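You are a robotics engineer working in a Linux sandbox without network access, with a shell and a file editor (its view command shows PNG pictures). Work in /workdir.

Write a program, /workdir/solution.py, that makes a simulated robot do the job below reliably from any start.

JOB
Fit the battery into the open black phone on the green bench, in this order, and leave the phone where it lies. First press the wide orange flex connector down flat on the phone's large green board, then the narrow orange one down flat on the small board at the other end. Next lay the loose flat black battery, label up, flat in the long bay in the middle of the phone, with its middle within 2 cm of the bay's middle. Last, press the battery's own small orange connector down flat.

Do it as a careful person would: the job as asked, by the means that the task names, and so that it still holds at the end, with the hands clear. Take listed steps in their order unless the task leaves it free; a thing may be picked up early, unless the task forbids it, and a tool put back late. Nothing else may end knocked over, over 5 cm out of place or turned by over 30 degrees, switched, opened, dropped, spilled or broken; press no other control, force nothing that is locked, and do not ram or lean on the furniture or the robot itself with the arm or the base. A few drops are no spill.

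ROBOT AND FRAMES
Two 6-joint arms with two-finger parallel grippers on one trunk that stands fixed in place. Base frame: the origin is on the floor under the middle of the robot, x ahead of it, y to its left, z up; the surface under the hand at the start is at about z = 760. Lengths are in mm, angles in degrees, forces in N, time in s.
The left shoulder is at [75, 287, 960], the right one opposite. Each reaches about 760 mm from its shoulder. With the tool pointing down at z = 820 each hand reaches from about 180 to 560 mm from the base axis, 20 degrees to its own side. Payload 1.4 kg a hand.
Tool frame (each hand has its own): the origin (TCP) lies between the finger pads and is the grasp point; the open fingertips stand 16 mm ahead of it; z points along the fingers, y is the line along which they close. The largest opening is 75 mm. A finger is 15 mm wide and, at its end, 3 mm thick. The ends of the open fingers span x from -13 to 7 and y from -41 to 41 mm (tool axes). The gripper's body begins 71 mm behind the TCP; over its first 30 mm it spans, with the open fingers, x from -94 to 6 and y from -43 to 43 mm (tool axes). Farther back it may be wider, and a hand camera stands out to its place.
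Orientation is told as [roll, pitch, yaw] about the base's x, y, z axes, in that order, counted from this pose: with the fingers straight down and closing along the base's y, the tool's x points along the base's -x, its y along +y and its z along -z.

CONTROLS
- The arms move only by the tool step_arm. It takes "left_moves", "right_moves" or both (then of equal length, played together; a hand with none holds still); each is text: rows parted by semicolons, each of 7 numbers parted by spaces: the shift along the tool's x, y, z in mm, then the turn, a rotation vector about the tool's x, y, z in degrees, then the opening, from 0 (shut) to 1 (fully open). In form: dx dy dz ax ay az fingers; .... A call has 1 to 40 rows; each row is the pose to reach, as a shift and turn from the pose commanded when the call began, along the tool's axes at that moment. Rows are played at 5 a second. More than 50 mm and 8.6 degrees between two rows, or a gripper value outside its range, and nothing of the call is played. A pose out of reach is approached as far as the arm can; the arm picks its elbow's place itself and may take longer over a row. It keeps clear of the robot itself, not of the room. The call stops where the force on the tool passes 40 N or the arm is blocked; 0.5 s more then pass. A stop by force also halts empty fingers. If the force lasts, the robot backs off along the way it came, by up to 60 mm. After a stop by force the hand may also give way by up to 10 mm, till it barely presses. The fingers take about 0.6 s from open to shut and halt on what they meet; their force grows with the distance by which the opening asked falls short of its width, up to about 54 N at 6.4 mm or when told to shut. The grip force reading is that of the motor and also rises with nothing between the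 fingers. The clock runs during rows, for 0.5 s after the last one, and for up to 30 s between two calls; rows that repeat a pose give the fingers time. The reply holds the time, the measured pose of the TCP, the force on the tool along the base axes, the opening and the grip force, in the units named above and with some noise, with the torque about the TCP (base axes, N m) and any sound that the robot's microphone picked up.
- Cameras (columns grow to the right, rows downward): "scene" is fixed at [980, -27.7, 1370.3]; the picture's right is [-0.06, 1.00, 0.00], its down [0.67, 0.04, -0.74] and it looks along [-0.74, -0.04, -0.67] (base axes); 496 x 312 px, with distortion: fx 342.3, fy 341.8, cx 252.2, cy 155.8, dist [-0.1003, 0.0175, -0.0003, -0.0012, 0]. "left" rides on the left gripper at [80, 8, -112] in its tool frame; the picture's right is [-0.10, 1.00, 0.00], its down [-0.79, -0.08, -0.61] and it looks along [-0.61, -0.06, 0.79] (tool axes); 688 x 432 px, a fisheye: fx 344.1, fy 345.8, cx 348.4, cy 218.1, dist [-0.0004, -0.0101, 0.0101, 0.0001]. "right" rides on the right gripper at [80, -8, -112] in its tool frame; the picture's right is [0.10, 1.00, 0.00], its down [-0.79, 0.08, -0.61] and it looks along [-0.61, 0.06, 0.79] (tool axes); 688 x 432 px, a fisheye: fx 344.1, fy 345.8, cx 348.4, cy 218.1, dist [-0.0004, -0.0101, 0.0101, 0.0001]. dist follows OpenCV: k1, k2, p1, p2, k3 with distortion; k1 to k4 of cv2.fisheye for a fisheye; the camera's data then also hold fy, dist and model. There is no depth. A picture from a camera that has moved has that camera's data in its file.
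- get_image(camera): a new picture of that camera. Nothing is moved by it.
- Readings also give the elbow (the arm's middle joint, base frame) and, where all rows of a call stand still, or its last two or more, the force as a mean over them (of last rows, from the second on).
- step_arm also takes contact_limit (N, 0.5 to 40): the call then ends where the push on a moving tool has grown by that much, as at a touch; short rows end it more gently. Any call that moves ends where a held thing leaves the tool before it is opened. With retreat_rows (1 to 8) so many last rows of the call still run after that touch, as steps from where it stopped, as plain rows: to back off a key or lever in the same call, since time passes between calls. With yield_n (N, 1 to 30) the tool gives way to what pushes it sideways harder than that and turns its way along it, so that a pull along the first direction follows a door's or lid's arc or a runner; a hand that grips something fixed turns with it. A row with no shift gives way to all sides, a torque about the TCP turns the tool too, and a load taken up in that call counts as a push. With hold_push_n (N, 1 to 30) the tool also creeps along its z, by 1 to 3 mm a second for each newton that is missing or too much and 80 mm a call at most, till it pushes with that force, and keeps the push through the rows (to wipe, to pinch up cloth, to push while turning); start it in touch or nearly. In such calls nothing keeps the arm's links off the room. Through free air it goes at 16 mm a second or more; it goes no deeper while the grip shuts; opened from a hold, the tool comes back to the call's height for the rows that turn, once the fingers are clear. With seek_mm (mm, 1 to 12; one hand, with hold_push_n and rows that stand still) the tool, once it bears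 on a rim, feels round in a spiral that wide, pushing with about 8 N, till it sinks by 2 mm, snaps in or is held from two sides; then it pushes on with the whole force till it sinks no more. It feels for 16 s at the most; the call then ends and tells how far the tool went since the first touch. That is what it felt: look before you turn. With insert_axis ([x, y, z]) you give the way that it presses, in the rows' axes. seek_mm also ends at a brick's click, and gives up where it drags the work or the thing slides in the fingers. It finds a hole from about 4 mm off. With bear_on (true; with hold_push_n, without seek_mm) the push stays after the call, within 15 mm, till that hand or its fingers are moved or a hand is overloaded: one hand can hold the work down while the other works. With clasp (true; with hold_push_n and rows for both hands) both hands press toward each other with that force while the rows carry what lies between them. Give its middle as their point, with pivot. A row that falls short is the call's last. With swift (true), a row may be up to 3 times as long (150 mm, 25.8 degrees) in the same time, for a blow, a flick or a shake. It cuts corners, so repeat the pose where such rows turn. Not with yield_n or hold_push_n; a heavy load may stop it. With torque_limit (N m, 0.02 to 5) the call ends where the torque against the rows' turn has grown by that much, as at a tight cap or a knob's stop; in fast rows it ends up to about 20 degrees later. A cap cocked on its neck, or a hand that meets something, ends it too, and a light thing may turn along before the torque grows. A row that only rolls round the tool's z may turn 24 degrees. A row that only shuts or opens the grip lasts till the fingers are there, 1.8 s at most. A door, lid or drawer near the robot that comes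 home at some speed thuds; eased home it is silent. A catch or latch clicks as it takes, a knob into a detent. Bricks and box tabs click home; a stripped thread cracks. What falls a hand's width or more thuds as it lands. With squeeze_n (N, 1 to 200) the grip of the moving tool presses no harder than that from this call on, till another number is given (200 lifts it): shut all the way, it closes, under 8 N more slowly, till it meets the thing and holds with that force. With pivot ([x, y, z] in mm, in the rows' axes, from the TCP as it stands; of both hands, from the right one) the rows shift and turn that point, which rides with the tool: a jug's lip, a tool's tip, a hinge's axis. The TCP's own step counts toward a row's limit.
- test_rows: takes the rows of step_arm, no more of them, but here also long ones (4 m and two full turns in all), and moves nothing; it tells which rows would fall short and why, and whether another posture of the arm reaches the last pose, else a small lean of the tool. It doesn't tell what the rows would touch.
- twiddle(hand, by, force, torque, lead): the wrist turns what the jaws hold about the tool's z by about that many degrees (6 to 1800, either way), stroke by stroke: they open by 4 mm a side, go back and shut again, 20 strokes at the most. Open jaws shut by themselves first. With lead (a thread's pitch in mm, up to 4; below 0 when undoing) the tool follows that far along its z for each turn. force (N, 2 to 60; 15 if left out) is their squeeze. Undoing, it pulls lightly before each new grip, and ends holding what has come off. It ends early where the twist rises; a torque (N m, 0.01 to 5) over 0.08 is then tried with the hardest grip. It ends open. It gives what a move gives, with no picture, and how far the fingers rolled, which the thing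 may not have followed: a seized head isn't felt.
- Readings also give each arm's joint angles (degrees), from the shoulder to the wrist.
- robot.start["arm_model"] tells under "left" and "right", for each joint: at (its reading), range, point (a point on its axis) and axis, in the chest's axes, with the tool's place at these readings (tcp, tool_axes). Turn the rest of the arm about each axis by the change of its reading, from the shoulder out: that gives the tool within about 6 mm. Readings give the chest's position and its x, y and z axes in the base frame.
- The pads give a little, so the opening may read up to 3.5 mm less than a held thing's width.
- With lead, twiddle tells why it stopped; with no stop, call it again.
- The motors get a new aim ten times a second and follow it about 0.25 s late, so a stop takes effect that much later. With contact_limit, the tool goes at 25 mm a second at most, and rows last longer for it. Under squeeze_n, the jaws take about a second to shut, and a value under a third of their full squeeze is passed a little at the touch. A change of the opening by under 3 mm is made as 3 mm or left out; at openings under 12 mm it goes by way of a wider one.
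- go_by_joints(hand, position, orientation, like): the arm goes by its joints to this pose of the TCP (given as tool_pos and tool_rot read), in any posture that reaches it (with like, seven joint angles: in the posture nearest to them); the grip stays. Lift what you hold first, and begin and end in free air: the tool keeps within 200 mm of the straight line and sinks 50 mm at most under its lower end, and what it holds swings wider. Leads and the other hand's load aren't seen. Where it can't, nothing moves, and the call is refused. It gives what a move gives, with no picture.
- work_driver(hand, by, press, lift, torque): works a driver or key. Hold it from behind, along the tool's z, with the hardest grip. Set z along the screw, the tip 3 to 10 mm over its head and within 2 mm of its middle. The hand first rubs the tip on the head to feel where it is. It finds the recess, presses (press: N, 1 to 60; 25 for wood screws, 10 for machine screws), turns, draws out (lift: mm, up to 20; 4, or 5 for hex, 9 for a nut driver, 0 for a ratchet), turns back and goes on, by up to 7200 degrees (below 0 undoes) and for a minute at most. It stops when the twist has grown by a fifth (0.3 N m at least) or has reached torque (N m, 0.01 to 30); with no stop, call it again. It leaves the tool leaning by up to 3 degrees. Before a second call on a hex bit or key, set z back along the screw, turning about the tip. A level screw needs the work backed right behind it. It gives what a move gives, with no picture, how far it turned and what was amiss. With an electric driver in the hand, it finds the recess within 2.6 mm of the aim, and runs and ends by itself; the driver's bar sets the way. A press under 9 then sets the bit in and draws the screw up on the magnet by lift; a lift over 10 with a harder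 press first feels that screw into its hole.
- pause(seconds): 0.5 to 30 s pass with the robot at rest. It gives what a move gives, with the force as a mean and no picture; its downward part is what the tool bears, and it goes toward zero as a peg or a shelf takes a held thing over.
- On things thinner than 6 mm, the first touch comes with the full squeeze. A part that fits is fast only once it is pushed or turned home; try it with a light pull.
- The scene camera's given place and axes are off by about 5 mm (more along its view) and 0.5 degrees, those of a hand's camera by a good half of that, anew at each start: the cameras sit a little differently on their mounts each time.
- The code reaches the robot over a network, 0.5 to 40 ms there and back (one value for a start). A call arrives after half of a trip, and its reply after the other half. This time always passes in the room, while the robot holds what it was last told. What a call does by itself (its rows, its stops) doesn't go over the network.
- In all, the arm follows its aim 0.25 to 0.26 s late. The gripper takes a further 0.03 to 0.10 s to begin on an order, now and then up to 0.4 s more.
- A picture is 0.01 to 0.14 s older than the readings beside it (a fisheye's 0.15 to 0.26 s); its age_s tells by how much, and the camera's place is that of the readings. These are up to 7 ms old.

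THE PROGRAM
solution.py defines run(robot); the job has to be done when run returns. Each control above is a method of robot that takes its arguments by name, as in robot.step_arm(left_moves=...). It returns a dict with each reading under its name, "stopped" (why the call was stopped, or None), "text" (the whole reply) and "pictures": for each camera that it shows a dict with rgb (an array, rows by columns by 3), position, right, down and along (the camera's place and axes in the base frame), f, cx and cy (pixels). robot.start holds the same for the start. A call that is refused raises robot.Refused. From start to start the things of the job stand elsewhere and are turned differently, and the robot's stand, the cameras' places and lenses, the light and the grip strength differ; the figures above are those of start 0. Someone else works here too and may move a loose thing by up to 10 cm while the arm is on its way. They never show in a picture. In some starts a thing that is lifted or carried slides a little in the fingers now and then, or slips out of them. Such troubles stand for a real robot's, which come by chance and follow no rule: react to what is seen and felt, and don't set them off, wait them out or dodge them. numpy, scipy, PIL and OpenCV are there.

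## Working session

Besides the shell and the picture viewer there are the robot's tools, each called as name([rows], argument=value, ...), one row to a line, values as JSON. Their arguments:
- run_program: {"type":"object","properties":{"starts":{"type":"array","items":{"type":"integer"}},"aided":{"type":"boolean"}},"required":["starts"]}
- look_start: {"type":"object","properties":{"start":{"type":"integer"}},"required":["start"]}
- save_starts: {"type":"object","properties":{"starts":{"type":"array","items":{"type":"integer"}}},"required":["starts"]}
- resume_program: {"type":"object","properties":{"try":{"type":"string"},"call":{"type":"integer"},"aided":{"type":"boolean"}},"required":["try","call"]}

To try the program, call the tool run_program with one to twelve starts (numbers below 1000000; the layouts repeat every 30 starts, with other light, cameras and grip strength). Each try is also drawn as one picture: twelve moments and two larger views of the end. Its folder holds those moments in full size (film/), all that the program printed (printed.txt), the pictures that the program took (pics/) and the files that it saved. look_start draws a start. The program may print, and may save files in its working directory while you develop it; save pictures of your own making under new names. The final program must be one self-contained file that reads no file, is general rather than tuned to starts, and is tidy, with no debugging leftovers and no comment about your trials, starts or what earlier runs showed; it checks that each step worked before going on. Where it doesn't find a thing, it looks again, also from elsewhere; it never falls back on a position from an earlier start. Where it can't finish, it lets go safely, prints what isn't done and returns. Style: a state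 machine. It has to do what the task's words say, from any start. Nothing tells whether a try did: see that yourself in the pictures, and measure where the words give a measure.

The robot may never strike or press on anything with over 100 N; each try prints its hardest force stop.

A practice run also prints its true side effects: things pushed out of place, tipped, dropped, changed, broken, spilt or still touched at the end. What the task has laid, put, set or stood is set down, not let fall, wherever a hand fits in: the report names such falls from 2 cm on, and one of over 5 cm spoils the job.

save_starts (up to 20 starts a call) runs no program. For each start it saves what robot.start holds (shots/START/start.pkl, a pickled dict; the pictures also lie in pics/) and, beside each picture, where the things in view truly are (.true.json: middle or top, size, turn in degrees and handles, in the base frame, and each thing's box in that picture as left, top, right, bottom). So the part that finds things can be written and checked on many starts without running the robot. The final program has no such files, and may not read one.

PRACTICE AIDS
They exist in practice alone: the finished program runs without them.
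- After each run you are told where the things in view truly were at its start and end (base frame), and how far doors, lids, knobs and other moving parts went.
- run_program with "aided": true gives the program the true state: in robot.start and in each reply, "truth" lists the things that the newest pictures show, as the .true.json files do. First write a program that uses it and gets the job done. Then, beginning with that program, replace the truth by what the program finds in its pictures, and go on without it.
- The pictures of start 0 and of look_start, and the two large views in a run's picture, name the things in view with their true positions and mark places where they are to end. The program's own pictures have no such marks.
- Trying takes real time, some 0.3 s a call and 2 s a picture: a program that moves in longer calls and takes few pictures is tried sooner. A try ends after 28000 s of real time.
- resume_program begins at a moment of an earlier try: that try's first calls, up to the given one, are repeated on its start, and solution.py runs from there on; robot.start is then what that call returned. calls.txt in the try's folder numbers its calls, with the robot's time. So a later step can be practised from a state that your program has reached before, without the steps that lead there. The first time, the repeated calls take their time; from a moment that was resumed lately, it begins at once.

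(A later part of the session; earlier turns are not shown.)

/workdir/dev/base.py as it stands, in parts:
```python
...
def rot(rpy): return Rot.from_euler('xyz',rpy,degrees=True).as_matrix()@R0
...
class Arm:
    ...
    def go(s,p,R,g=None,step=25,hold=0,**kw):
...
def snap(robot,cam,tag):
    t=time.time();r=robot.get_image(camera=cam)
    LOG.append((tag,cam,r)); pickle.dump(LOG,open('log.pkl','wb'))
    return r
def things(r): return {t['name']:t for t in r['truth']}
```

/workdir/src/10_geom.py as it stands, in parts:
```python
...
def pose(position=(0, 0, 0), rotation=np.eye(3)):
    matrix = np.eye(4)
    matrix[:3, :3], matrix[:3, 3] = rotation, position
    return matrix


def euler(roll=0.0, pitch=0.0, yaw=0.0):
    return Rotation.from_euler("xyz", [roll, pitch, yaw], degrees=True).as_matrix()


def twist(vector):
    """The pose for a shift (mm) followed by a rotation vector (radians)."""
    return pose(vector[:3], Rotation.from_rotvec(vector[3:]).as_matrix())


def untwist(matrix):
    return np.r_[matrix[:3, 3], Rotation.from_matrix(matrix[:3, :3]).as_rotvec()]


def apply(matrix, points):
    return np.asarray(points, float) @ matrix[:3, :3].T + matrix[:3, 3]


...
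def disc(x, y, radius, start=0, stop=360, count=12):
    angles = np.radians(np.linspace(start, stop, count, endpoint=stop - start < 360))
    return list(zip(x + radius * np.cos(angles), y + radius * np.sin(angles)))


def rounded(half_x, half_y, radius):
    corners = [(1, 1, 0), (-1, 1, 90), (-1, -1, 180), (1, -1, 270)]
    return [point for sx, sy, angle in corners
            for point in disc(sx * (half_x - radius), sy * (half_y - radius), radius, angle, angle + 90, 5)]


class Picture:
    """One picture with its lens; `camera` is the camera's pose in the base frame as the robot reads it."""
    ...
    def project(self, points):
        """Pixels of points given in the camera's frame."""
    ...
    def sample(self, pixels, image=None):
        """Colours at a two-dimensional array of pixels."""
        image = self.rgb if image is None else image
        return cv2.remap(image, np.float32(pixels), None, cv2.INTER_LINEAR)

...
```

View /workdir/dev/a.png

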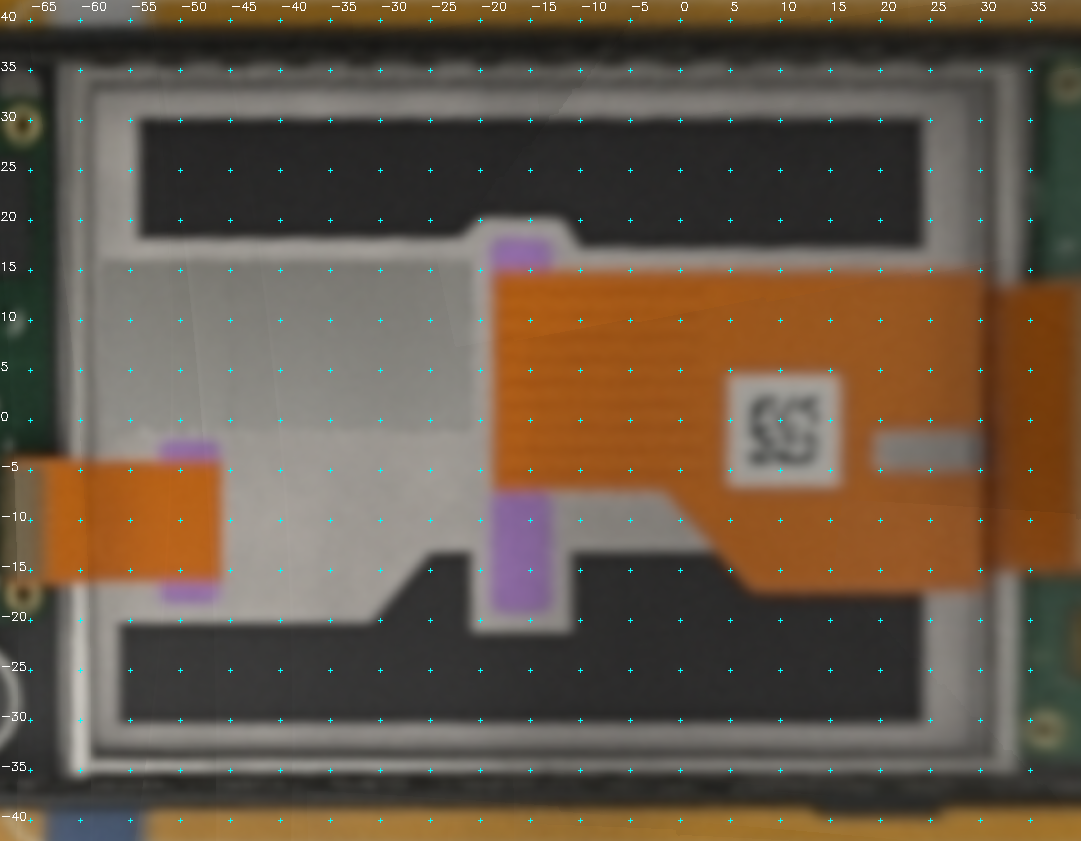

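```bash
cd /workdir; cat > src/00_head.py <<'E'
"""Fits the battery into the open phone."""
import cv2
import numpy as np
from numpy.linalg import inv, norm
from scipy.spatial.transform import Rotation

E
cat > src/20_model.py <<'E'
# ---------------------------------------------------------------- what the things look like
# A drawing lists its parts from the bottom up: colour, height of the outline, corners. A pair of heights
# stands for a block (foot, top). A part without a height is painted, but its outline is not relied on.

BLACK, METAL, BOARD, WHITE = (42, 42, 42), (160, 160, 155), (40, 70, 55), (190, 190, 185)
ORANGE, COPPER, AMBER, LILAC = (180, 95, 22), (195, 125, 80), (180, 130, 55), (140, 100, 160)
BRASS, PRINT, BENCH = (150, 135, 90), (105, 105, 102), (135, 160, 110)

PHONE_DRAWING = [
    (AMBER, None, box(-86, 92, -50, 50)),
    (BLACK, (1.0, 9.5), rounded(82.0, 37.8, 11.0)),
    (BOARD, None, box(-79, -63, -20, 32)),
    (BOARD, None, box(33, 78, -34, 34)),
    (METAL, None, box(-62, 33, -35, 35)),
    (BLACK, 5.0, [(-54.1, 30.1), (24.2, 30.1), (24.2, 17.4), (-10.0, 17.4), (-11.5, 20.2), (-20.2, 20.2),
                  (-21.5, 18.2), (-54.1, 18.2)]),
    (BLACK, 5.0, [(-56.0, -20.3), (-30.8, -20.3), (-25.0, -13.3), (-20.9, -13.3), (-20.9, -21.0),
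                  (-10.8, -21.0), (-10.8, -13.2), (24.4, -13.2), (24.4, -30.2), (-56.0, -30.2)]),
    (LILAC, 5.1, box(-18.7, -12.8, -19.3, 18.1)),
    (ORANGE, 5.1, box(-61, -45.9, -16.0, -4.0)),
    (ORANGE, 5.1, [(-18.5, 14.8), (33, 14.8), (33, -17.2), (7.3, -17.2), (-1.3, -7.0), (-18.5, -7.0)]),
    (METAL, 5.2, box(4.7, 16.2, -6.8, 4.6)),
    (PRINT, None, box(7, 14, -4.5, 2.3)),
    (ORANGE, None, box(-66, -58, -16.1, -3.9)),
    (ORANGE, None, box(28, 39, -17.3, 14.9)),
    (WHITE, (6.3, 8.0), box(-77.7, -71.6, -2.8, 3.8)),
    (WHITE, 7.0, disc(-72.0, -27.5, 6.1)),
    (BLACK, 7.0, disc(-72.0, -27.5, 4.9)),
    (BRASS, 6.4, disc(-76.3, 29.1, 1.9, count=6)),
    (BRASS, 6.4, disc(-66.1, 29.1, 1.9, count=6)),
    (BRASS, 6.4, disc(-76.3, -17.3, 1.9, count=6)),
    (METAL, (7.5, 9.4), [(45.0, 13.7), (62.2, 13.1), (60.8, -25.9), (43.6, -25.3)]),
    (COPPER, None, [(47.0, 13.0), (61.2, 12.5), (60.1, -18.7), (45.9, -18.2)]),
    (METAL, (7.5, 9.1), [(45.4, 30.7), (53.2, 30.4), (52.7, 16.4), (44.9, 16.7)]),
    (METAL, (7.5, 9.4), [(64.9, 18.3), (77.2, 17.9), (76.9, 8.6), (64.6, 9.0)]),
    (METAL, (7.5, 9.4), [(62.6, 6.2), (70.4, 5.9), (70.1, -3.3), (62.3, -3.0)]),
    (METAL, (7.5, 9.5), [(63.7, -12.0), (76.4, -12.4), (75.9, -27.4), (63.2, -27.0)]),
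    (COPPER, (7.5, 9.4), [(53.7, 20.3), (63.3, 20.0), (63.1, 14.2), (53.5, 14.5)]),
    (COPPER, (7.5, 9.4), [(63.0, -4.7), (77.0, -5.2), (76.8, -11.2), (62.8, -10.7)]),
]

BATTERY_DRAWING = [
    (BENCH, None, box(-50, 50, -39, 39)),
    (BLACK, (0.0, 5.0), box(-42.5, 42.5, -31.5, 31.5)),
    (WHITE, 5.0, box(-37.4, -13.0, 13.9, 27.0)),
    (PRINT, None, box(-35, -15.4, 15.2, 25.7)),
    (PRINT, None, box(-15.6, 36.5, -3.6, 5.0)),
    (PRINT, None, box(1.4, 36.5, -25.6, -18.0)),
    (AMBER, 5.0, box(38.5, 45, -27.9, 27.9)),
    (BENCH, None, box(42.5, 50, -39, 39)),
]


class Model:
    """A drawing, as a top view for the coarse search and as points on its outlines for the fine fit."""
    STEP = 0.25

    def __init__(self, drawing, height):
        self.height = height
        self.low, high = np.min(drawing[0][2], 0), np.max(drawing[0][2], 0)
        self.radius = np.max(np.abs([self.low, high]), 0)
        owner = np.zeros(np.int32((high - self.low) / self.STEP)[::-1] + 1, np.uint8)
        for index, (_, _, corners) in enumerate(drawing):
            cv2.fillPoly(owner, [np.int32(np.round((corners - self.low) / self.STEP))], index)
        colours = np.float32([part[0] for part in drawing])
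        self.top_view = colours[owner]

        def owner_at(point):
            column, row = np.int32(np.round((point - self.low) / self.STEP))
            return owner[min(max(row, 0), len(owner) - 1), min(max(column, 0), owner.shape[1] - 1)]

        rows = []
        for index, (_, heights, corners) in enumerate(drawing):
            if heights is None:
                continue
            corners = np.array(corners, float)
            side = np.sign(cv2.contourArea(np.float32(corners), True))
            for first, second in zip(corners, np.roll(corners, -1, 0)):
                length = norm(second - first)
                outward = side * np.array([second[1] - first[1], first[0] - second[0]]) / length
                count = max(1, int(length / 2.2))
                for share in (np.arange(count) + 0.5) / count:
                    point = first + share * (second - first)
                    beyond = owner_at(point + 0.6 * outward)
                    contrast = colours[beyond] - colours[index]
                    if owner_at(point - 0.5 * outward) == index and beyond < index and norm(contrast) > 50:
                        rows.append(np.r_[point, outward, np.broadcast_to(heights, 2), contrast / norm(contrast),
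                                          index])
        self.points, self.outward, self.heights, self.contrast, self.part = np.split(np.array(rows), [2, 4, 6, 9], 1)

    def outline(self, seen):
        """The points of the outlines, and their directions, for a thing at the pose `seen` in the camera."""
        eye = inv(seen)[:3, 3]
        facing = np.sum((eye[:2] - self.points) * self.outward, 1) > 0
        points = np.c_[self.points, np.where(facing, self.heights[:, 0], self.heights[:, 1])]
        return points, np.c_[self.outward, np.zeros(len(points))], self.contrast


PHONE = Model(PHONE_DRAWING, 6.0)
BATTERY = Model(BATTERY_DRAWING, 5.0)
E
cat > src/30_vision.py <<'E'
# ---------------------------------------------------------------- finding and fitting


class Fit:
    """A pose in the camera's frame, with the share and the number of outline points that bear it out."""

    def __init__(self, seen, share=0.0, count=0, spread=np.full(6, np.inf)):
        self.seen, self.share, self.count, self.spread = seen, share, count, spread


def edge_peaks(picture, pixels, normals, contrast, reach):
    """Along each normal: how strongly the colour changes in the expected way, and where exactly."""
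    offsets = np.arange(-reach - 1.0, reach + 1.01, 0.5)
    line = pixels[:, None] + offsets[None, :, None] * normals[:, None]
    along = normals[:, None, ::-1] * [1, -1]
    profile = sum(picture.sample(line + shift * along) for shift in (-1.5, -0.5, 0.5, 1.5)) / 4
    change = profile[:, 2:] - profile[:, :-2]
    strength = np.einsum("ntc,nc->nt", change, contrast)
    likeness = strength / (norm(change, axis=2) + 1e-3)
    before, here, after = strength[:, :-2], strength[:, 1:-1], strength[:, 2:]
    is_peak = (here >= before) & (here > after) & (here > 2.5) & (likeness[:, 1:-1] > 0.45)
    is_peak &= picture.sample(line, picture.free)[:, 2:-2] > 250
    places = offsets[2:-2] + 0.25 * (before - after) / np.minimum(before - 2 * here + after, -1e-6) * is_peak
    return np.where(is_peak, here * likeness[:, 1:-1], 0.0), places


def fit_edges(picture, model, guess, reach=8.0, leeway=(20, 20, 20, 0.15, 0.15, 0.15)):
    """Moves the model from the guessed pose until its outlines lie on the picture's edges."""
    seen, prior = guess, np.diag(1 / np.square(leeway))
    for window in (reach, max(reach / 2, 3.0), 3.0, 2.5):
        points, outward, contrast = model.outline(seen)
        pixels = picture.project(apply(seen, points))
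        tangents = picture.project(apply(seen, points + 0.1 * np.cross([0, 0, 1], outward))) - pixels
        normals = tangents[:, ::-1] * [1, -1] / (norm(tangents, axis=1)[:, None] + 1e-9)
        normals *= np.sign(np.sum(normals * (picture.project(apply(seen, points + 0.1 * outward)) - pixels), 1))[:, None]
        shown = picture.sample(pixels[:, None], picture.free)[:, 0] > 250
        if shown.sum() < 12:
            return Fit(guess)
        points, pixels, normals = points[shown], pixels[shown], normals[shown]
        strength, places = edge_peaks(picture, pixels, normals, contrast[shown], window)
        steps = np.diag([1e-2] * 3 + [1e-4] * 3)
        slopes = np.stack([np.sum(normals * (picture.project(apply(seen @ twist(step), points)) - pixels), 1)
                           / step.sum() for step in steps], 1)
        drift, move, rows = untwist(inv(guess) @ seen), np.zeros(6), np.arange(len(points))
        for width in np.geomspace(window * 0.7, max(window / 6, 0.5), 6):
            misses = places - (slopes @ move)[:, None]
            best = np.argmax(strength * np.exp(-0.5 * (misses / (width + 0.5)) ** 2), 1)
            miss, found = misses[rows, best], strength[rows, best]
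            weights = found / (found + 8) / (1 + (miss / width) ** 2) ** 2 / (0.3 + width / 2) ** 2
            normal_matrix = slopes.T @ (slopes * weights[:, None]) + prior
            move = move + np.linalg.solve(normal_matrix, slopes.T @ (weights * miss) - prior @ (drift + move))
        seen = seen @ twist(move)
    agree = (found > 4) & (np.abs(miss) < 0.9)
    return Fit(seen, agree.mean(), int(agree.sum()), np.sqrt(np.diag(inv(normal_matrix))))


def search(picture, model, level, span, step, count=3, headings=range(0, 360, 6)):
    """The likeliest poses of a thing that lies on a level plane within `span` of the origin of `level`,
    which is the plane's frame as seen from the camera. Gives (likeness, pose in the camera) pairs."""
    size = int((span + norm(model.radius)) / step)
    axis = np.arange(-size, size + 1) * step
    fine = np.arange(-size * 2, size * 2 + 1) * step / 2
    x, y = np.meshgrid(fine, fine)
    pixels = picture.project(apply(level, np.stack([x, y, np.full_like(x, model.height)], -1)))
    view = cv2.pyrDown(picture.sample(pixels))
    free = np.float32(picture.sample(pixels, picture.free)[::2, ::2] > 250)
    view = np.sqrt(view) * free[..., None]
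    energy = np.sum(view * view, 2)
    top = np.sqrt(cv2.GaussianBlur(model.top_view, (0, 0), 0.7 * step / model.STEP))
    half = int(norm(model.radius) / step)
    x, y = np.meshgrid(axis[size - half:size + half + 1], axis[size - half:size + half + 1])

    def slide(image, kernel):
        return cv2.matchTemplate(image, kernel, cv2.TM_CCORR)

    best, best_heading = -1.0, 0
    for angle in headings:
        local = np.float32((np.stack([x, y], -1) @ euler(yaw=angle)[:2, :2] - model.low) / model.STEP)
        inside = cv2.remap(np.ones(top.shape[:2], np.float32), local, None, cv2.INTER_NEAREST)
        pattern = cv2.remap(top, local, None, cv2.INTER_LINEAR, borderMode=cv2.BORDER_REPLICATE) * inside[..., None]
        area = np.maximum(slide(free, inside), 1.0)
        view_sum = np.stack([slide(view[..., c], inside) for c in range(3)], -1)
        pattern_sum = np.stack([slide(free, pattern[..., c]) for c in range(3)], -1)
        cross = slide(view, pattern) - np.sum(view_sum * pattern_sum, 2) / area
        view_spread = slide(energy, inside) - np.sum(view_sum ** 2, 2) / area
        pattern_spread = slide(free, np.sum(pattern ** 2, 2)) - np.sum(pattern_sum ** 2, 2) / area
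        likeness = cross / np.sqrt((np.maximum(view_spread, 0) + area) * (np.maximum(pattern_spread, 0) + area))
        likeness *= np.minimum(area / inside.sum() / 0.7, 1.0)
        best_heading = np.where(likeness > best, angle, best_heading)
        best = np.maximum(best, likeness)
    found = []
    for _ in range(count):
        row, column = np.unravel_index(np.argmax(best), best.shape)
        place = pose([axis[column + half], axis[row + half], 0], euler(yaw=best_heading[row, column]))
        found.append((float(best[row, column]), level @ place))
        cv2.circle(best, (int(column), int(row)), int(20 / step), -1.0, -1)
    return found
E
cat > dev/lib.py <<'E'
import glob,pickle,sys,time
for _f in sorted(glob.glob('/workdir/src/[0-9]*.py')): exec(compile(open(_f).read(),_f,'exec'))
def save(n,im): cv2.imwrite(n,np.ascontiguousarray(np.uint8(np.clip(im,0,255))[:,:,::-1]))
def draw(pic,pairs,z=2,crop=None):
    im=cv2.resize(np.uint8(255*(np.clip(pic.rgb,0,255)/255)**.75),None,fx=z,fy=z,interpolation=cv2.INTER_CUBIC)
    for (m,seen),c in zip(pairs,[(0,255,255),(255,0,255),(255,255,0),(255,0,0)]):
        px=pic.project(apply(seen,m.outline(seen)[0]))
        sh=pic.sample(px[:,None],pic.free)[:,0]>250
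        for p,s in zip((px+.5)*z-.5,sh): cv2.circle(im,tuple(np.int32(p*16)),14 if s else 6,c,-1,cv2.LINE_AA,4)
    if crop: im=im[int(crop[1]*z):int(crop[3]*z),int(crop[0]*z):int(crop[2]*z)]
    return im
def tile(ims,n):
    ims=list(ims)
    while len(ims)%n: ims.append(ims[0]*0)
    return np.vstack([np.hstack(ims[i:i+n]) for i in range(0,len(ims),n)])
def show(T): 
    v=untwist(T); return ' '.join('%6.2f'%x for x in np.r_[v[:3],np.degrees(v[3:])])
E
cat > dev/t1.py <<'E'
exec(open('dev/lib.py').read())
P,pos,A,pos0,A0,X,cnt=pickle.load(open('dev/sfm2.pkl','rb'))
def mask(pic):
    cv2.fillPoly(pic.free,[np.int32([[262,160],[245,160],[100,330],[100,432],[560,432],[560,320],[440,175],[420,175],[412,350],[260,330]])],0)
ims=[]
for k in range(len(P)):
    pic=Picture(P[k]);mask(pic);true=inv(pose(pos[k],A[k].T));lev=inv(pose(pos0[k],A0[k].T));pairs=[]
    if k<11 or 15<k<21:
        t=time.time();c=search(pic,PHONE,lev,60,2.0);t1=time.time();f=fit_edges(pic,PHONE,c[0][1],12)
        print(k,'ph',['%.2f'%x[0] for x in c],show(inv(true)@f.seen),'%.2f'%f.share,f.count,'%.2f %.2f'%(t1-t,time.time()-t1));pairs.append((PHONE,f.seen))
    if 11<=k<16 or k in(0,16,17,21):
        c=search(pic,BATTERY,lev@pose([160,0,0]),100,2.0);f=fit_edges(pic,BATTERY,c[0][1],12)
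        print(k,'  b',['%.2f'%x[0] for x in c],show(inv(true)@f.seen),'%.2f'%f.share,f.count);pairs.append((BATTERY,f.seen))
    if k in(1,8,12,14): ims.append(draw(pic,pairs,2.2,(180,0,500,300)))
save('dev/a.png',tile(ims,2))
E
python3 dev/t1.py
```

```text
0 ph ['0.75', '0.39', '0.33']  -0.31  -0.02   0.75   0.40   0.13   0.04 0.90 488 0.63 0.01
0   b ['0.73', '0.50', '0.39'] 160.56  28.31  -1.37  -0.29  -0.59   0.95 0.99 161
1 ph ['0.63', '0.36', '0.31']  -0.37  -0.02   0.47   0.34   0.15   0.02 0.85 528 0.62 0.01
2 ph ['0.60', '0.37', '0.27']  -0.22  -0.04   0.39   0.45   0.10   0.00 0.85 539 0.61 0.01
3 ph ['0.57', '0.32', '0.31']  -0.18  -0.05   0.53   0.28   0.19   0.02 0.89 478 0.62 0.01
4 ph ['0.67', '0.33', '0.32']  -0.34  -0.07   0.44   0.28   0.20   0.07 0.87 392 0.61 0.01
5 ph ['0.59', '0.33', '0.29']  -0.38  -0.00   0.49   0.14   0.21   0.01 0.83 430 0.60 0.01
6 ph ['0.64', '0.30', '0.29']  -0.38  -0.01   0.46   0.30   0.13   0.05 0.85 532 0.61 0.01
7 ph ['0.64', '0.36', '0.31']  -0.43  -0.04   0.41   0.20   0.08   0.01 0.83 528 0.60 0.01
8 ph ['0.53', '0.34', '0.31']  -0.36  -0.07   0.20  -0.16   0.04  -0.04 0.81 512 0.62 0.01
9 ph ['0.52', '0.24', '0.22']  -0.05  -0.04  -0.30  -0.71   0.10  -0.02 0.89 469 0.62 0.01
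10 ph ['0.68', '0.35', '0.32']  -0.01   0.06  -0.23   0.27  -0.07  -0.08 0.88 450 0.62 0.01
11   b ['0.73', '0.37', '0.34'] 159.30  28.06  -0.50  -0.08  -0.37   1.23 1.00 163
12   b ['0.72', '0.37', '0.35'] 159.18  28.01  -0.25   0.00  -0.24   1.29 0.96 157
13   b ['0.65', '0.38', '0.34'] 159.18  27.96  -0.20   0.10  -0.15   1.35 0.97 158
14   b ['0.64', '0.38', '0.37'] 159.46  27.97  -0.20   0.09  -0.14   1.33 0.94 154
15   b ['0.66', '0.35', '0.35'] 159.16  28.04  -0.21   0.11  -0.23   1.37 0.96 157
16 ph ['0.71', '0.41', '0.35']  -0.24  -0.03   0.93   0.63   0.17   0.07 0.94 525 0.62 0.01
16   b ['0.67', '0.54', '0.39'] 152.63  -3.13  -1.13  -0.17  -0.74   1.40 0.99 162
17 ph ['0.66', '0.37', '0.33']  -0.30  -0.05   0.95   0.51   0.11   0.04 0.92 453 0.63 0.01
17   b ['0.64', '0.52', '0.38'] 152.53  -3.17  -0.71   0.31  -0.32   1.44 0.97 158
18 ph ['0.62', '0.32', '0.28']  -0.36  -0.09   0.84   0.26   0.30   0.08 0.88 402 0.60 0.01
19 ph ['0.54', '0.35', '0.31']  -0.35  -0.05   0.49   0.17   0.25  -0.01 0.83 500 0.61 0.01
20 ph ['0.44', '0.33', '0.30']  -2.32   0.19  -1.89   0.75   4.46   0.11 0.40 239 0.60 0.01
21   b ['0.56', '0.55', '0.39'] 159.66  -2.79  -1.39   1.39   6.64   3.53 0.58 94
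```

View /workdir/dev/a.png

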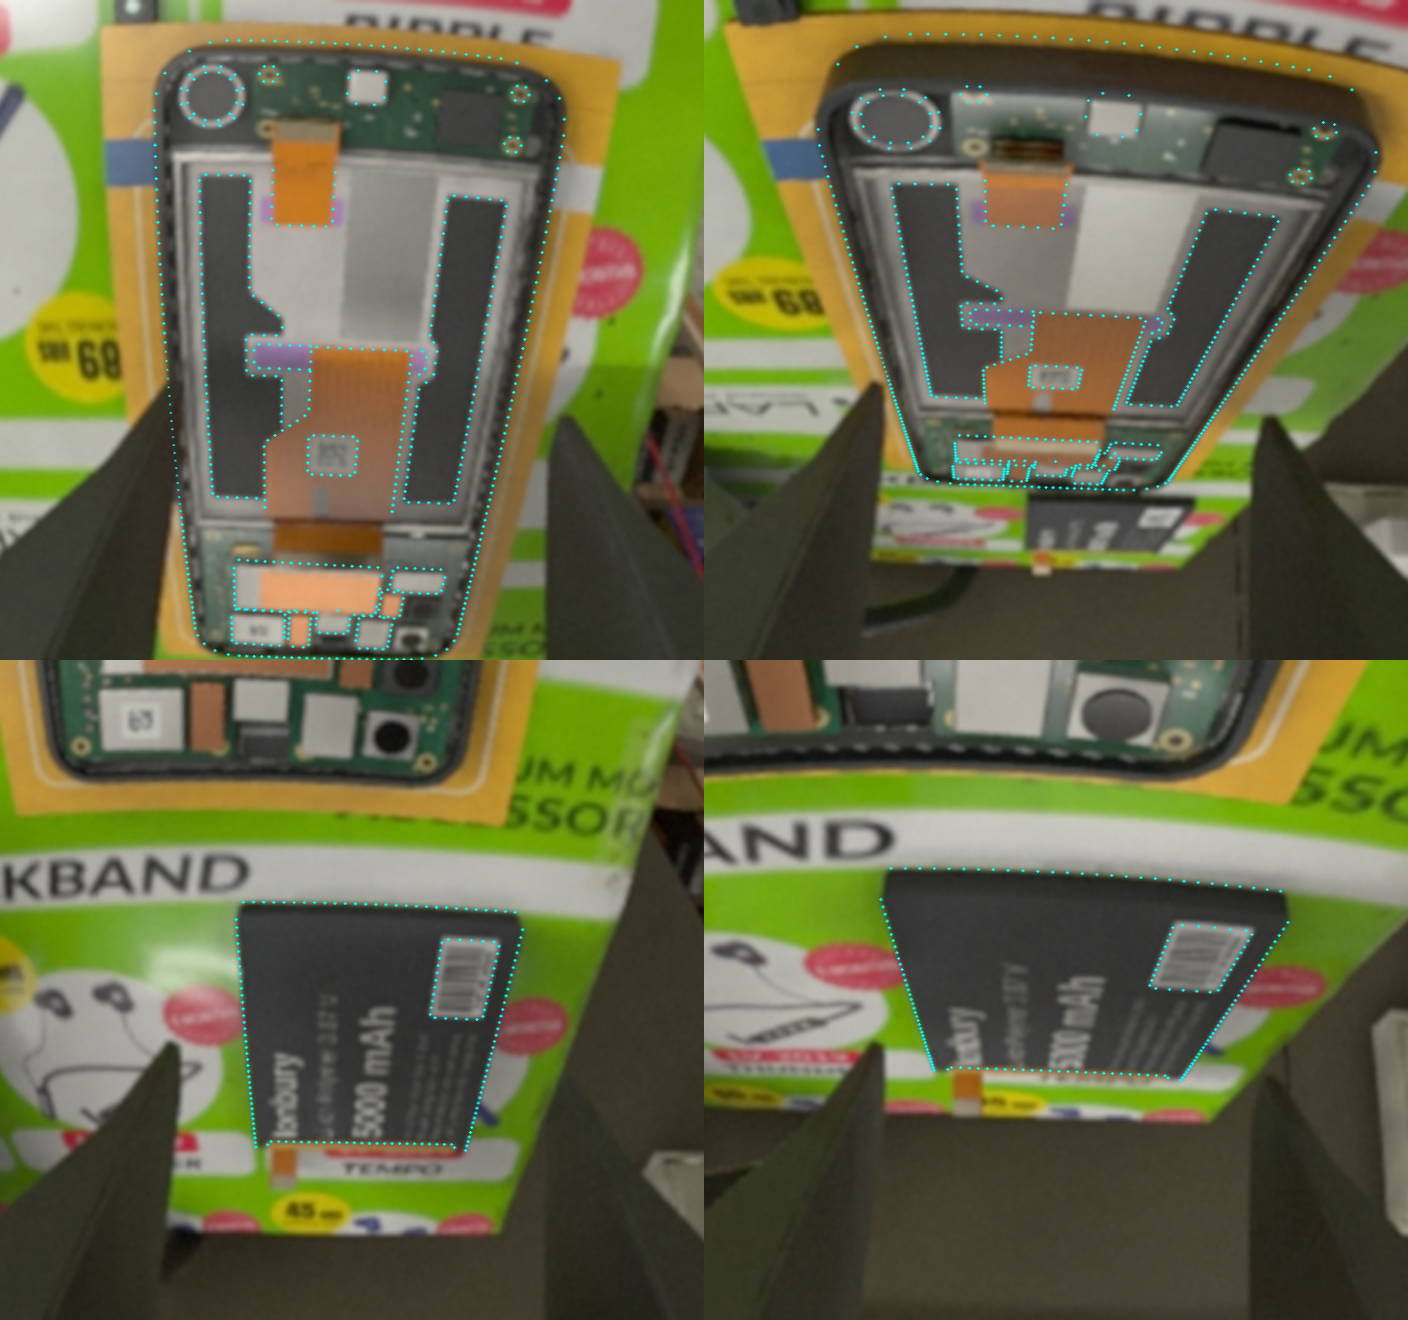

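```bash
cd /workdir; cat dev/base.py > solution.py; cat >> solution.py <<'E'
def run(robot):
    T=things(robot.start); ph=np.array(T['open black phone']['centre']); b=np.array(T['phone battery']['centre'])
    u=np.array([.719,.695,0]); v=np.array([-.695,.719,0]); z=np.array([0,0,1.])
    A=Arm(robot,'right'); B=Arm(robot,'left'); B.verbose=True
    B.go([250,300,1000],rot([0,0,0]))
    p=ph-60*u-90*v+70*z
    A.go(p,rot([0,0,44]),hold=2)
    for g in [1,.7,.4,0]:
        A.go(p,rot([0,0,44]),g,hold=4); r=snap(robot,'right',('g',A.last['right_grip_width']))
    p=ph-20*u+30*z
    A.go(p+40*z,rot([0,0,44]));A.go(p,rot([0,0,44]),0,hold=2)
    B.go(p+200*v+100*z,rot([0,-25,-46]))
    B.go(p+85*v+25*z,rot([0,-30,-46]),hold=3); snap(robot,'left','side')
E
```

```text
(no output)
```

run_program(starts=[7], aided=true)

```text
start 7: the program ran to its end; ended at 20 s after 15 calls; force stops 0; side effects: none; picture: runs/005_start7/film.png
truly, at the start (base frame, mm): wide flex connector middle [465.0, -1.0, 770.0], turned to 24.1 degrees (shut 0.0, open 100.0); narrow flex connector middle [397.0, -78.0, 770.0], turned to 22.0 degrees (shut 0.0, open 100.0); phone battery middle [531.0, 91.0, 762.0], turned -135.0 degrees; open black phone middle [437.0, -25.0, 766.0], turned -136.0 degrees; antenna lead middle [251.0, -122.0, 761.0]; USB plug middle [446.0, 293.0, 745.0], turned -47.0 degrees; charging board middle [382.0, -70.0, 767.0], turned -136.0 degrees; main board middle [478.0, 14.0, 768.0], turned -138.0 degrees; packed screen guard middle [440.0, -23.0, 761.0], turned -136.0 degrees; phone charger middle [478.0, 323.0, 745.0], turned -47.0 degrees; front camera module middle [402.0, -118.0, 762.0], turned -135.0 degrees; insulating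 tape roll middle [341.0, -226.0, 768.0], turned -135.0 degrees; screw tray middle [268.0, -274.0, 769.0], turned -135.0 degrees; charger socket switch middle [450.0, 372.0, 739.0], turned to 11.0 degrees (shut -11.0, open 11.0); station power switch middle [591.0, -26.0, 859.0], turned to -11.0 degrees (shut -11.0, open 11.0); pry stick middle [344.0, -261.0, 762.0], turned -29.0 degrees
truly, at the end (base frame, mm): wide flex connector middle [465.0, -1.0, 770.0], turned to 24.1 degrees (shut 0.0, open 100.0); narrow flex connector middle [397.0, -78.0, 770.0], turned to 22.0 degrees (shut 0.0, open 100.0); phone battery middle [531.0, 91.0, 762.0], turned -135.0 degrees; open black phone middle [437.0, -25.0, 766.0], turned -136.0 degrees; battery connector middle [581.0, 109.0, 769.0], turned to 55.0 degrees (shut 0.0, open 100.0); packed screen guard middle [440.0, -23.0, 761.0], turned -136.0 degrees; charging board middle [382.0, -70.0, 767.0], turned -136.0 degrees; main board middle [478.0, 14.0, 768.0], turned -138.0 degrees; front camera module middle [402.0, -118.0, 762.0], turned -135.0 degrees; air dial middle [584.0, -21.0, 800.0], turned to 135.0 degrees (shut 0.0, open 270.0); station power switch middle [591.0, -26.0, 859.0], turned to -11.0 degrees (shut -11.0, open 11.0); antenna lead middle [251.0, -122.0, 761.0]; heat dial middle [619.0, 14.0, 800.0], turned to 135.0 degrees (shut 0.0, open 270.0); insulating tape roll middle [341.0, -226.0, 768.0], turned -135.0 degrees; pry stick middle [344.0, -261.0, 762.0], turned -29.0 degrees; back cover middle [590.0, -251.0, 761.0], turned -132.0 degrees
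truly, parts that move: wide flex connector turns from 0 (shut) to 100 (open) degrees: 24.1 at the start, 24.1 to 24.1 on the way, 24.1 at the end; narrow flex connector turns from 0 (shut) to 100 (open) degrees: 22 at the start, 22 to 22 on the way, 22 at the end; charger socket switch turns from -11 (shut) to 11 (open) degrees: 11 at the start, 11 to 11 on the way, 11 at the end; station power switch turns from -11 (shut) to 11 (open) degrees: -11 at the start, -11 to -11 on the way, -11 at the end; spare socket switch turns from -11 (shut) to 11 (open) degrees: -11 at the start, -11 to -11 on the way, -11 at the end; air dial turns from 0 (shut) to 270 (open) degrees: 135 at the start, 135 to 135 on the way, 135 at the end; heat dial turns from 0 (shut) to 270 (open) degrees: 135 at the start, 135 to 135 on the way, 135 at the end; battery connector turns from 0 (shut) to 100 (open) degrees: 55 at the start, 55 to 55 on the way, 55 at the end
go [ 250  300 1000] [0. 0. 0.] err [ 3.3 -1.1  0.2] [-0.1 -0.   0.2] F [3.5, -1.6, 2.1] w 75.0 None []
go [283.6 104.9 896. ] [  0. -25. -46.] err [0.4 1.4 3. ] [-0.2 -0.2  0.5] F [-0.4, 1.9, 1.7] w 75.0 None []
go [363.5  22.2 821. ] [  0. -30. -46.] err [-0.9  4.5  1.8] [ 0.3  0.1 -0.1] F [-1.9, 3.3, 0.6] w 75.0 None []
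```

```bash
cd /workdir; cat > dev/t2.py <<'E'
exec(open('dev/lib.py').read())
L=pickle.load(open('runs/005_start7/log.pkl','rb'))
ims=[]
for t,c,r in [L[0],L[3],L[4]]:
    print(t)
    im=255*(r['pictures'][c]['rgb']/255.)**.6
    ims.append(cv2.resize(im[140:400,90:590] if c=='right' else im[100:360,90:590],None,fx=2,fy=2,interpolation=cv2.INTER_CUBIC))
save('dev/a.png',np.vstack(ims))
E
python3 dev/t2.py
```

```text
('g', 75.0)
('g', 0.0)
side
```

View /workdir/dev/a.png

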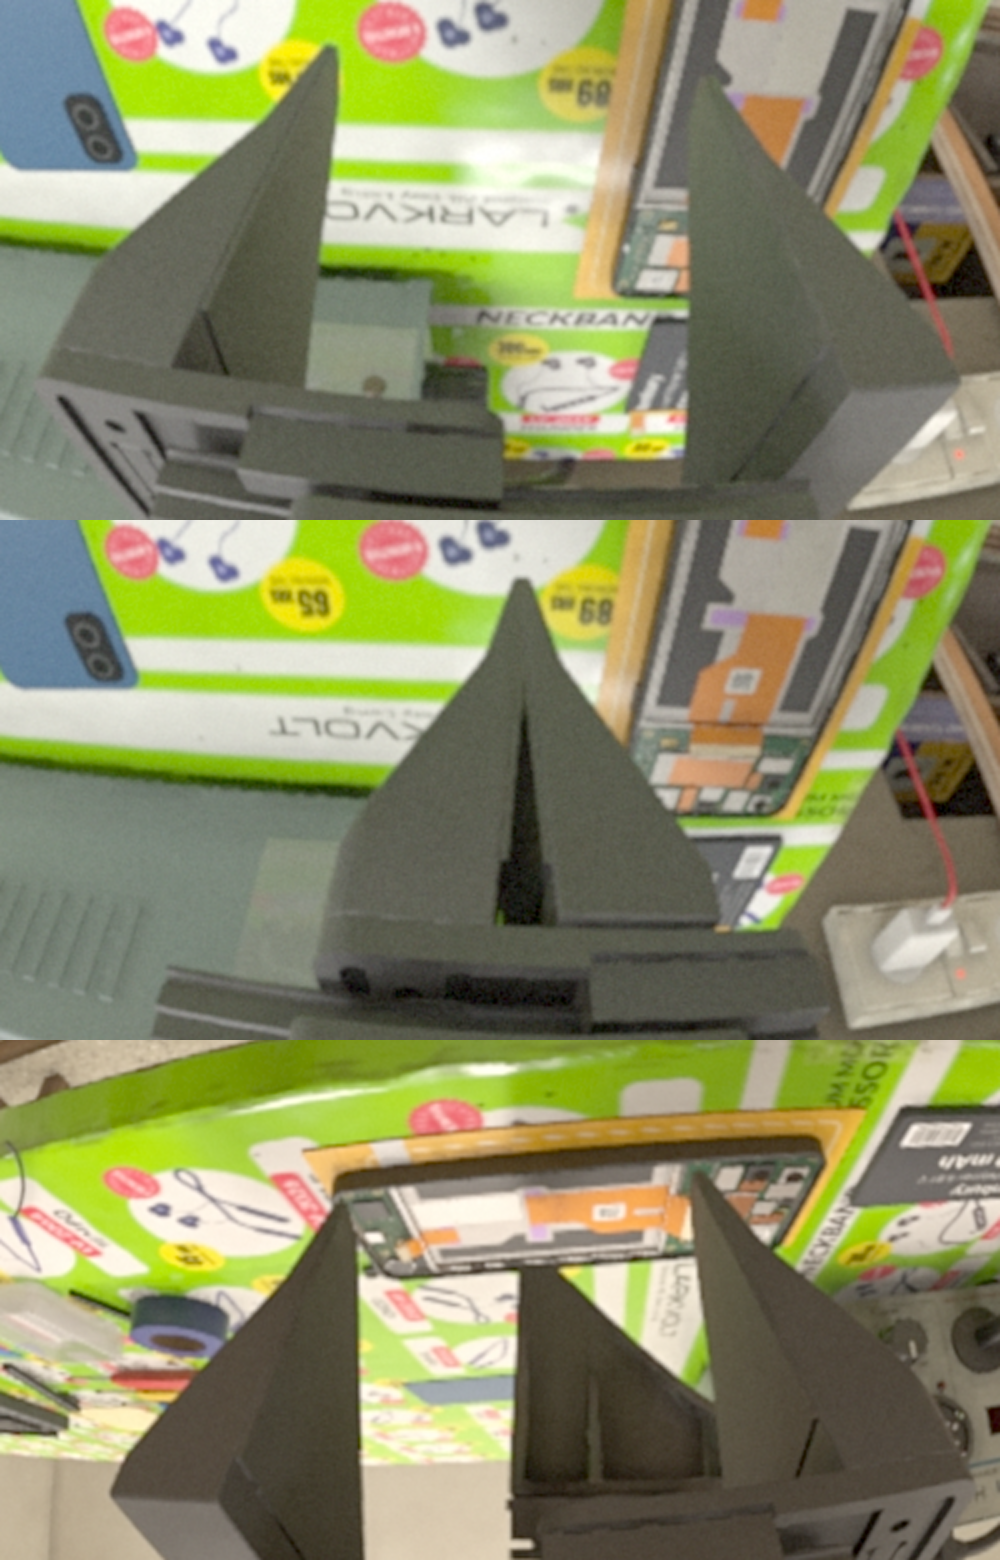

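View /workdir/runs/005_start7/film.png

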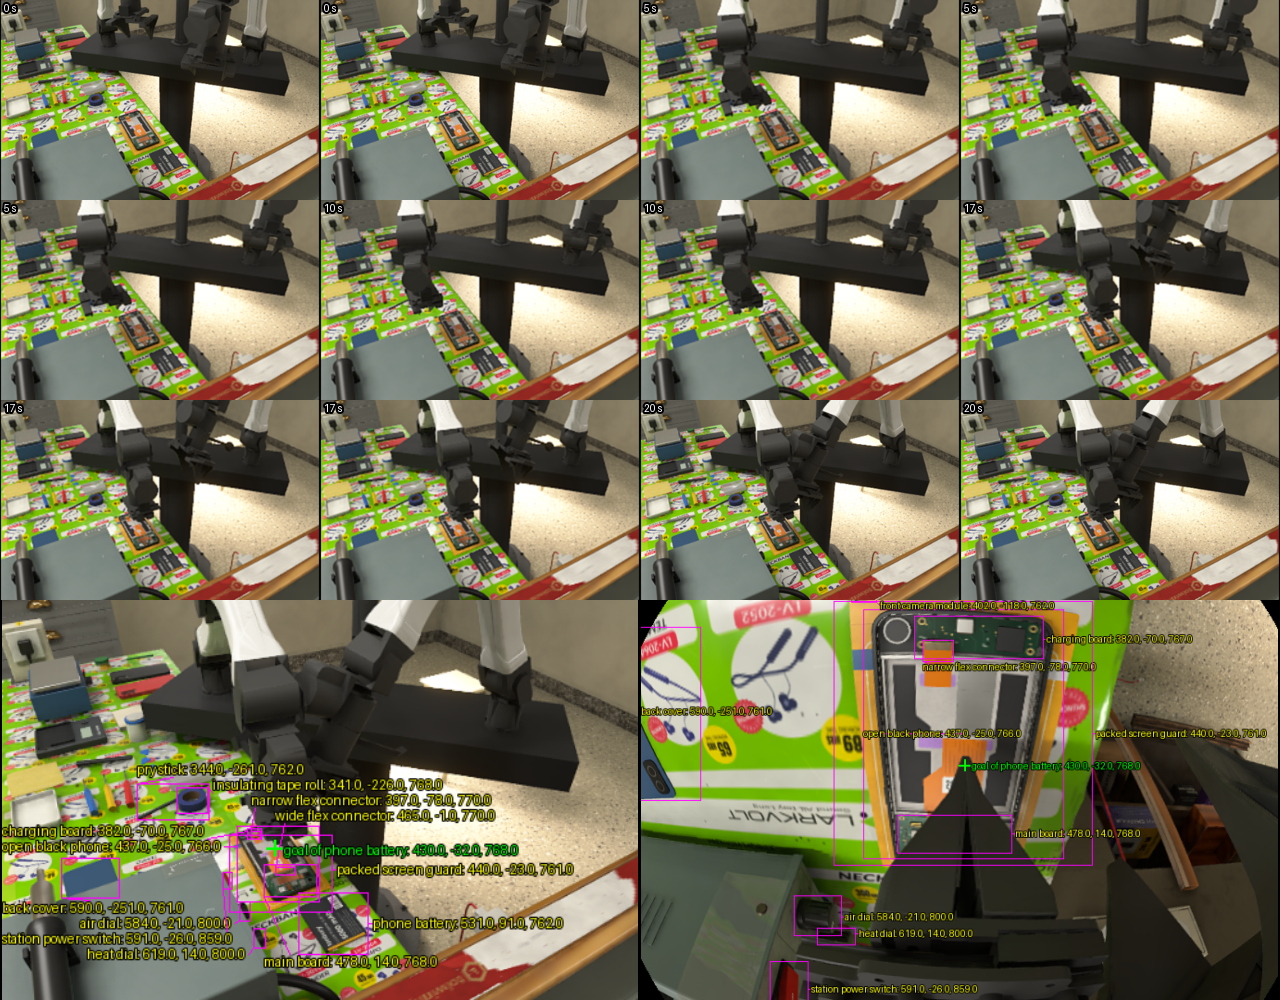

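```bash
cd /workdir; python3 - <<'E'
import re
s=open('src/20_model.py').read()
s=s.replace('''        return points, np.c_[self.outward, np.zeros(len(points))], self.contrast
''','''        outward = np.c_[self.outward, np.zeros(len(points))]
        return points, np.cross([0, 0, 1], outward), outward, self.contrast


class Fingers:
    """The outline of the two fingertips as the hand's camera sees it, in the tool frame."""
    EDGE = np.array([(-32.0, 0.0, -9.0), (-8.0, 0.0, 16.0), (6.5, 0.0, 16.0), (6.5, 1.8, 16.0), (6.5, 7.0, -6.0),
                     (6.5, 14.0, -24.0)])

    def __init__(self, opening):
        rows = []
        for side in (-1, 1):
            corners = (self.EDGE + [0, opening / 2, 0]) * [1, side, 1]
            for first, second, outward, count in zip(corners, corners[1:], [(0, -side, 0), (0, -side, 0), (0, 0, 1),
                                                                            (0, side, 0), (0, side, 0)], (14, 8, 3, 12, 8)):
                for share in (np.arange(count) + 0.5) / count:
                    rows.append(np.r_[first + share * (second - first), (second - first) / norm(second - first), outward])
        self.rows = np.array(rows)

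    def outline(self, seen):
        return (*np.split(self.rows, 3, 1), np.tile(np.array(BENCH) / norm(BENCH), (len(self.rows), 1)))
''')
open('src/20_model.py','w').write(s)
s=open('src/30_vision.py').read()
s=s.replace("points, outward, contrast = model.outline(seen)","points, along, outward, contrast = model.outline(seen)").replace("0.1 * np.cross([0, 0, 1], outward)","0.1 * along")
open('src/30_vision.py','w').write(s)
E
cat >> dev/lib.py <<'E'
def toolpose(r,h='right'): return pose(r[h+'_tool_pos'],euler(*r[h+'_tool_rot'])@FINGERS_DOWN)
def meas(pic,model,seen,win=2.5):
    points,along,outward,contrast=model.outline(seen);pixels=pic.project(apply(seen,points))
    t=pic.project(apply(seen,points+.1*along))-pixels;n=t[:,::-1]*[1,-1]/norm(t,axis=1)[:,None]
    n*=np.sign(np.sum(n*(pic.project(apply(seen,points+.1*outward))-pixels),1))[:,None]
    s,pl=edge_peaks(pic,pixels,n,contrast,win);b=np.argmax(s*np.exp(-.5*(pl/(win/1.5))**2),1);r=np.arange(len(b))
    return pixels+n*pl[r,b][:,None],n,s[r,b],pl[r,b]
E
cat > dev/t3.py <<'E'
exec(open('dev/lib.py').read())
from scipy.optimize import least_squares
L=pickle.load(open('runs/005_start7/log.pkl','rb'))
st=pickle.load(open('shots/7/start.pkl','rb'))
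nom=inv(Picture(st['pictures']['right']).camera)@toolpose(st);print(show(inv(nom)))
pics=[(Picture(r['pictures'][c]),t[1]) for t,c,r in L[:4]]
print([w for p,w in pics])
E0=Fingers.EDGE.copy()
def shape(x):
    e=E0.copy();e[0,0]+=x[0];e[0,1]+=x[1];e[1,0]+=x[2];e[1:3,1]+=x[3];e[3,1]+=x[4];e[4,1]+=x[5];e[4,2]+=x[6];e[5,1]+=x[7];e[4,0]+=x[8];e[5,0]+=x[9];return e
x=np.zeros(16);f=fit_edges(pics[0][0],Fingers(75),nom,12,(4,4,4,.006,.006,.006));x[10:]=untwist(inv(nom)@f.seen)
for win in [8,6,4,3,2,2]:
    Fingers.EDGE=shape(x);M=[meas(p,Fingers(w),nom@twist(x[10:]),win) for p,w in pics]
    def res(x):
        Fingers.EDGE=shape(x);o=[]
        for (p,w),(q,n,s,_) in zip(pics,M):
            r=np.sum((p.project(apply(nom@twist(x[10:]),Fingers(w).rows[:,:3]))-q)*n,1)*(s>8)
            if w<1: r=r*(np.tile(np.arange(45),2)>=22)
            o.append(r)
        return np.r_[np.concatenate(o),x[:10]/20,x[10:13]/10,x[13:]/.02]
    r=least_squares(res,x,loss='soft_l1',f_scale=.3);x=r.x;print(np.median(np.abs(r.fun[r.fun!=0])))
print(np.round(shape(x),2).tolist(),x[10:]);Fingers.EDGE=shape(x)
save('dev/a.png',tile([draw(p,[(Fingers(w),nom@twist(x[10:]))],3.5,(160,150,520,290)) for p,w in pics[:2]+pics[3:]],1))
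o=[]
for s in range(30):
    st=pickle.load(open(f'shots/{s}/start.pkl','rb'));p=Picture(st['pictures']['right']);nom=inv(p.camera)@toolpose(st)
    f=fit_edges(p,Fingers(75),nom,14,(4,4,4,.006,.006,.006));print(s,show(inv(nom)@f.seen),'%.2f'%f.share);o.append(untwist(inv(nom)@f.seen))
print(np.median(o,0),np.std(o,0))
E
python3 dev/t3.py
```

```text
 79.60  -7.53 -111.31 -30.71 -27.78  81.09
[75.0, 52.9, 30.0, 0.0]
0.5081502755357641
0.4980555139169702
0.4333016200151492
0.4284403731026918
0.3984644340516156
0.350267105050726
[[-29.62, 0.39, -9.0], [-5.93, -0.76, 16.0], [6.5, -0.76, 16.0], [6.5, 2.06, 16.0], [9.72, 6.11, -15.3], [8.98, 10.35, -24.0]] [ 4.55478772e+00 -4.07250550e-01 -6.37412214e+00  1.72701009e-02
  5.91329744e-04  8.93138136e-04]
0   3.06  -4.39 -10.76   0.06   0.14  -0.00 0.84
1   1.04  -1.86  -6.97  -0.17   0.14   0.10 0.80
2   0.19   1.34   0.90  -0.25   0.13   0.10 0.81
3  -0.73   1.82  -6.82  -0.11   0.25   0.02 0.74
4  -3.46   1.05  -1.68   0.02   0.27  -0.08 0.86
5  -0.59   0.32  -5.69   0.01   0.03   0.06 0.76
6   2.52   0.75  -1.98  -0.37   0.16   0.08 0.89
7   5.75   0.10 -10.48  -0.08   0.04   0.06 0.72
8   1.58   1.23  -4.76  -0.11   0.17  -0.04 0.81
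9  -1.81  -0.85  -2.13  -0.21   0.10   0.03 0.79
10  -2.43  -0.53  -4.22  -0.25   0.00  -0.00 0.79
11   1.94  -1.22  -6.63  -0.22   0.11  -0.09 0.83
12   2.27  -4.05  -2.45  -0.06   0.13  -0.04 0.86
13  -2.56   0.67  -0.04   0.04  -0.11  -0.12 0.82
14  -0.13  -2.16  -4.14   0.29   0.10  -0.05 0.70
15   2.51  -0.62  -6.07  -0.09   0.20   0.03 0.78
16   1.24  -0.61  -5.16  -0.24   0.15  -0.13 0.86
17   1.39   2.45  -1.45   0.05   0.05   0.07 0.66
18  -0.91  -0.70   1.14   0.19   0.35  -0.11 0.78
19   5.22  -1.18  -6.21  -0.23   0.18   0.13 0.84
20  -0.47  -0.78  -8.45  -0.23   0.14   0.16 0.82
21   0.55   3.13  -2.83  -0.16   0.25  -0.09 0.86
22   1.26   1.24  -2.51  -0.13   0.16  -0.03 0.88
23   4.36   0.78  -7.56  -0.07   0.10  -0.10 0.79
24   3.63   0.28  -2.06   0.35   0.12  -0.19 0.77
25   0.05   0.39   0.30  -0.26   0.02  -0.00 0.88
26  -0.18   1.46  -1.46  -0.00   0.31  -0.20 0.86
27   2.34  -3.31  -8.08   0.01   0.22  -0.04 0.89
28   2.29   0.23  -6.04  -0.19   0.20   0.01 0.80
29  -2.40   0.72  -2.94  -0.35   0.14   0.10 0.86
[ 1.14073038e+00  2.55239471e-01 -4.18207281e+00 -1.86067242e-03
  2.44563047e-03 -4.10680844e-05] [2.26072645e+00 1.72831301e+00 3.15297471e+00 2.95103564e-03
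 1.63096991e-03 1.58695800e-03]
```

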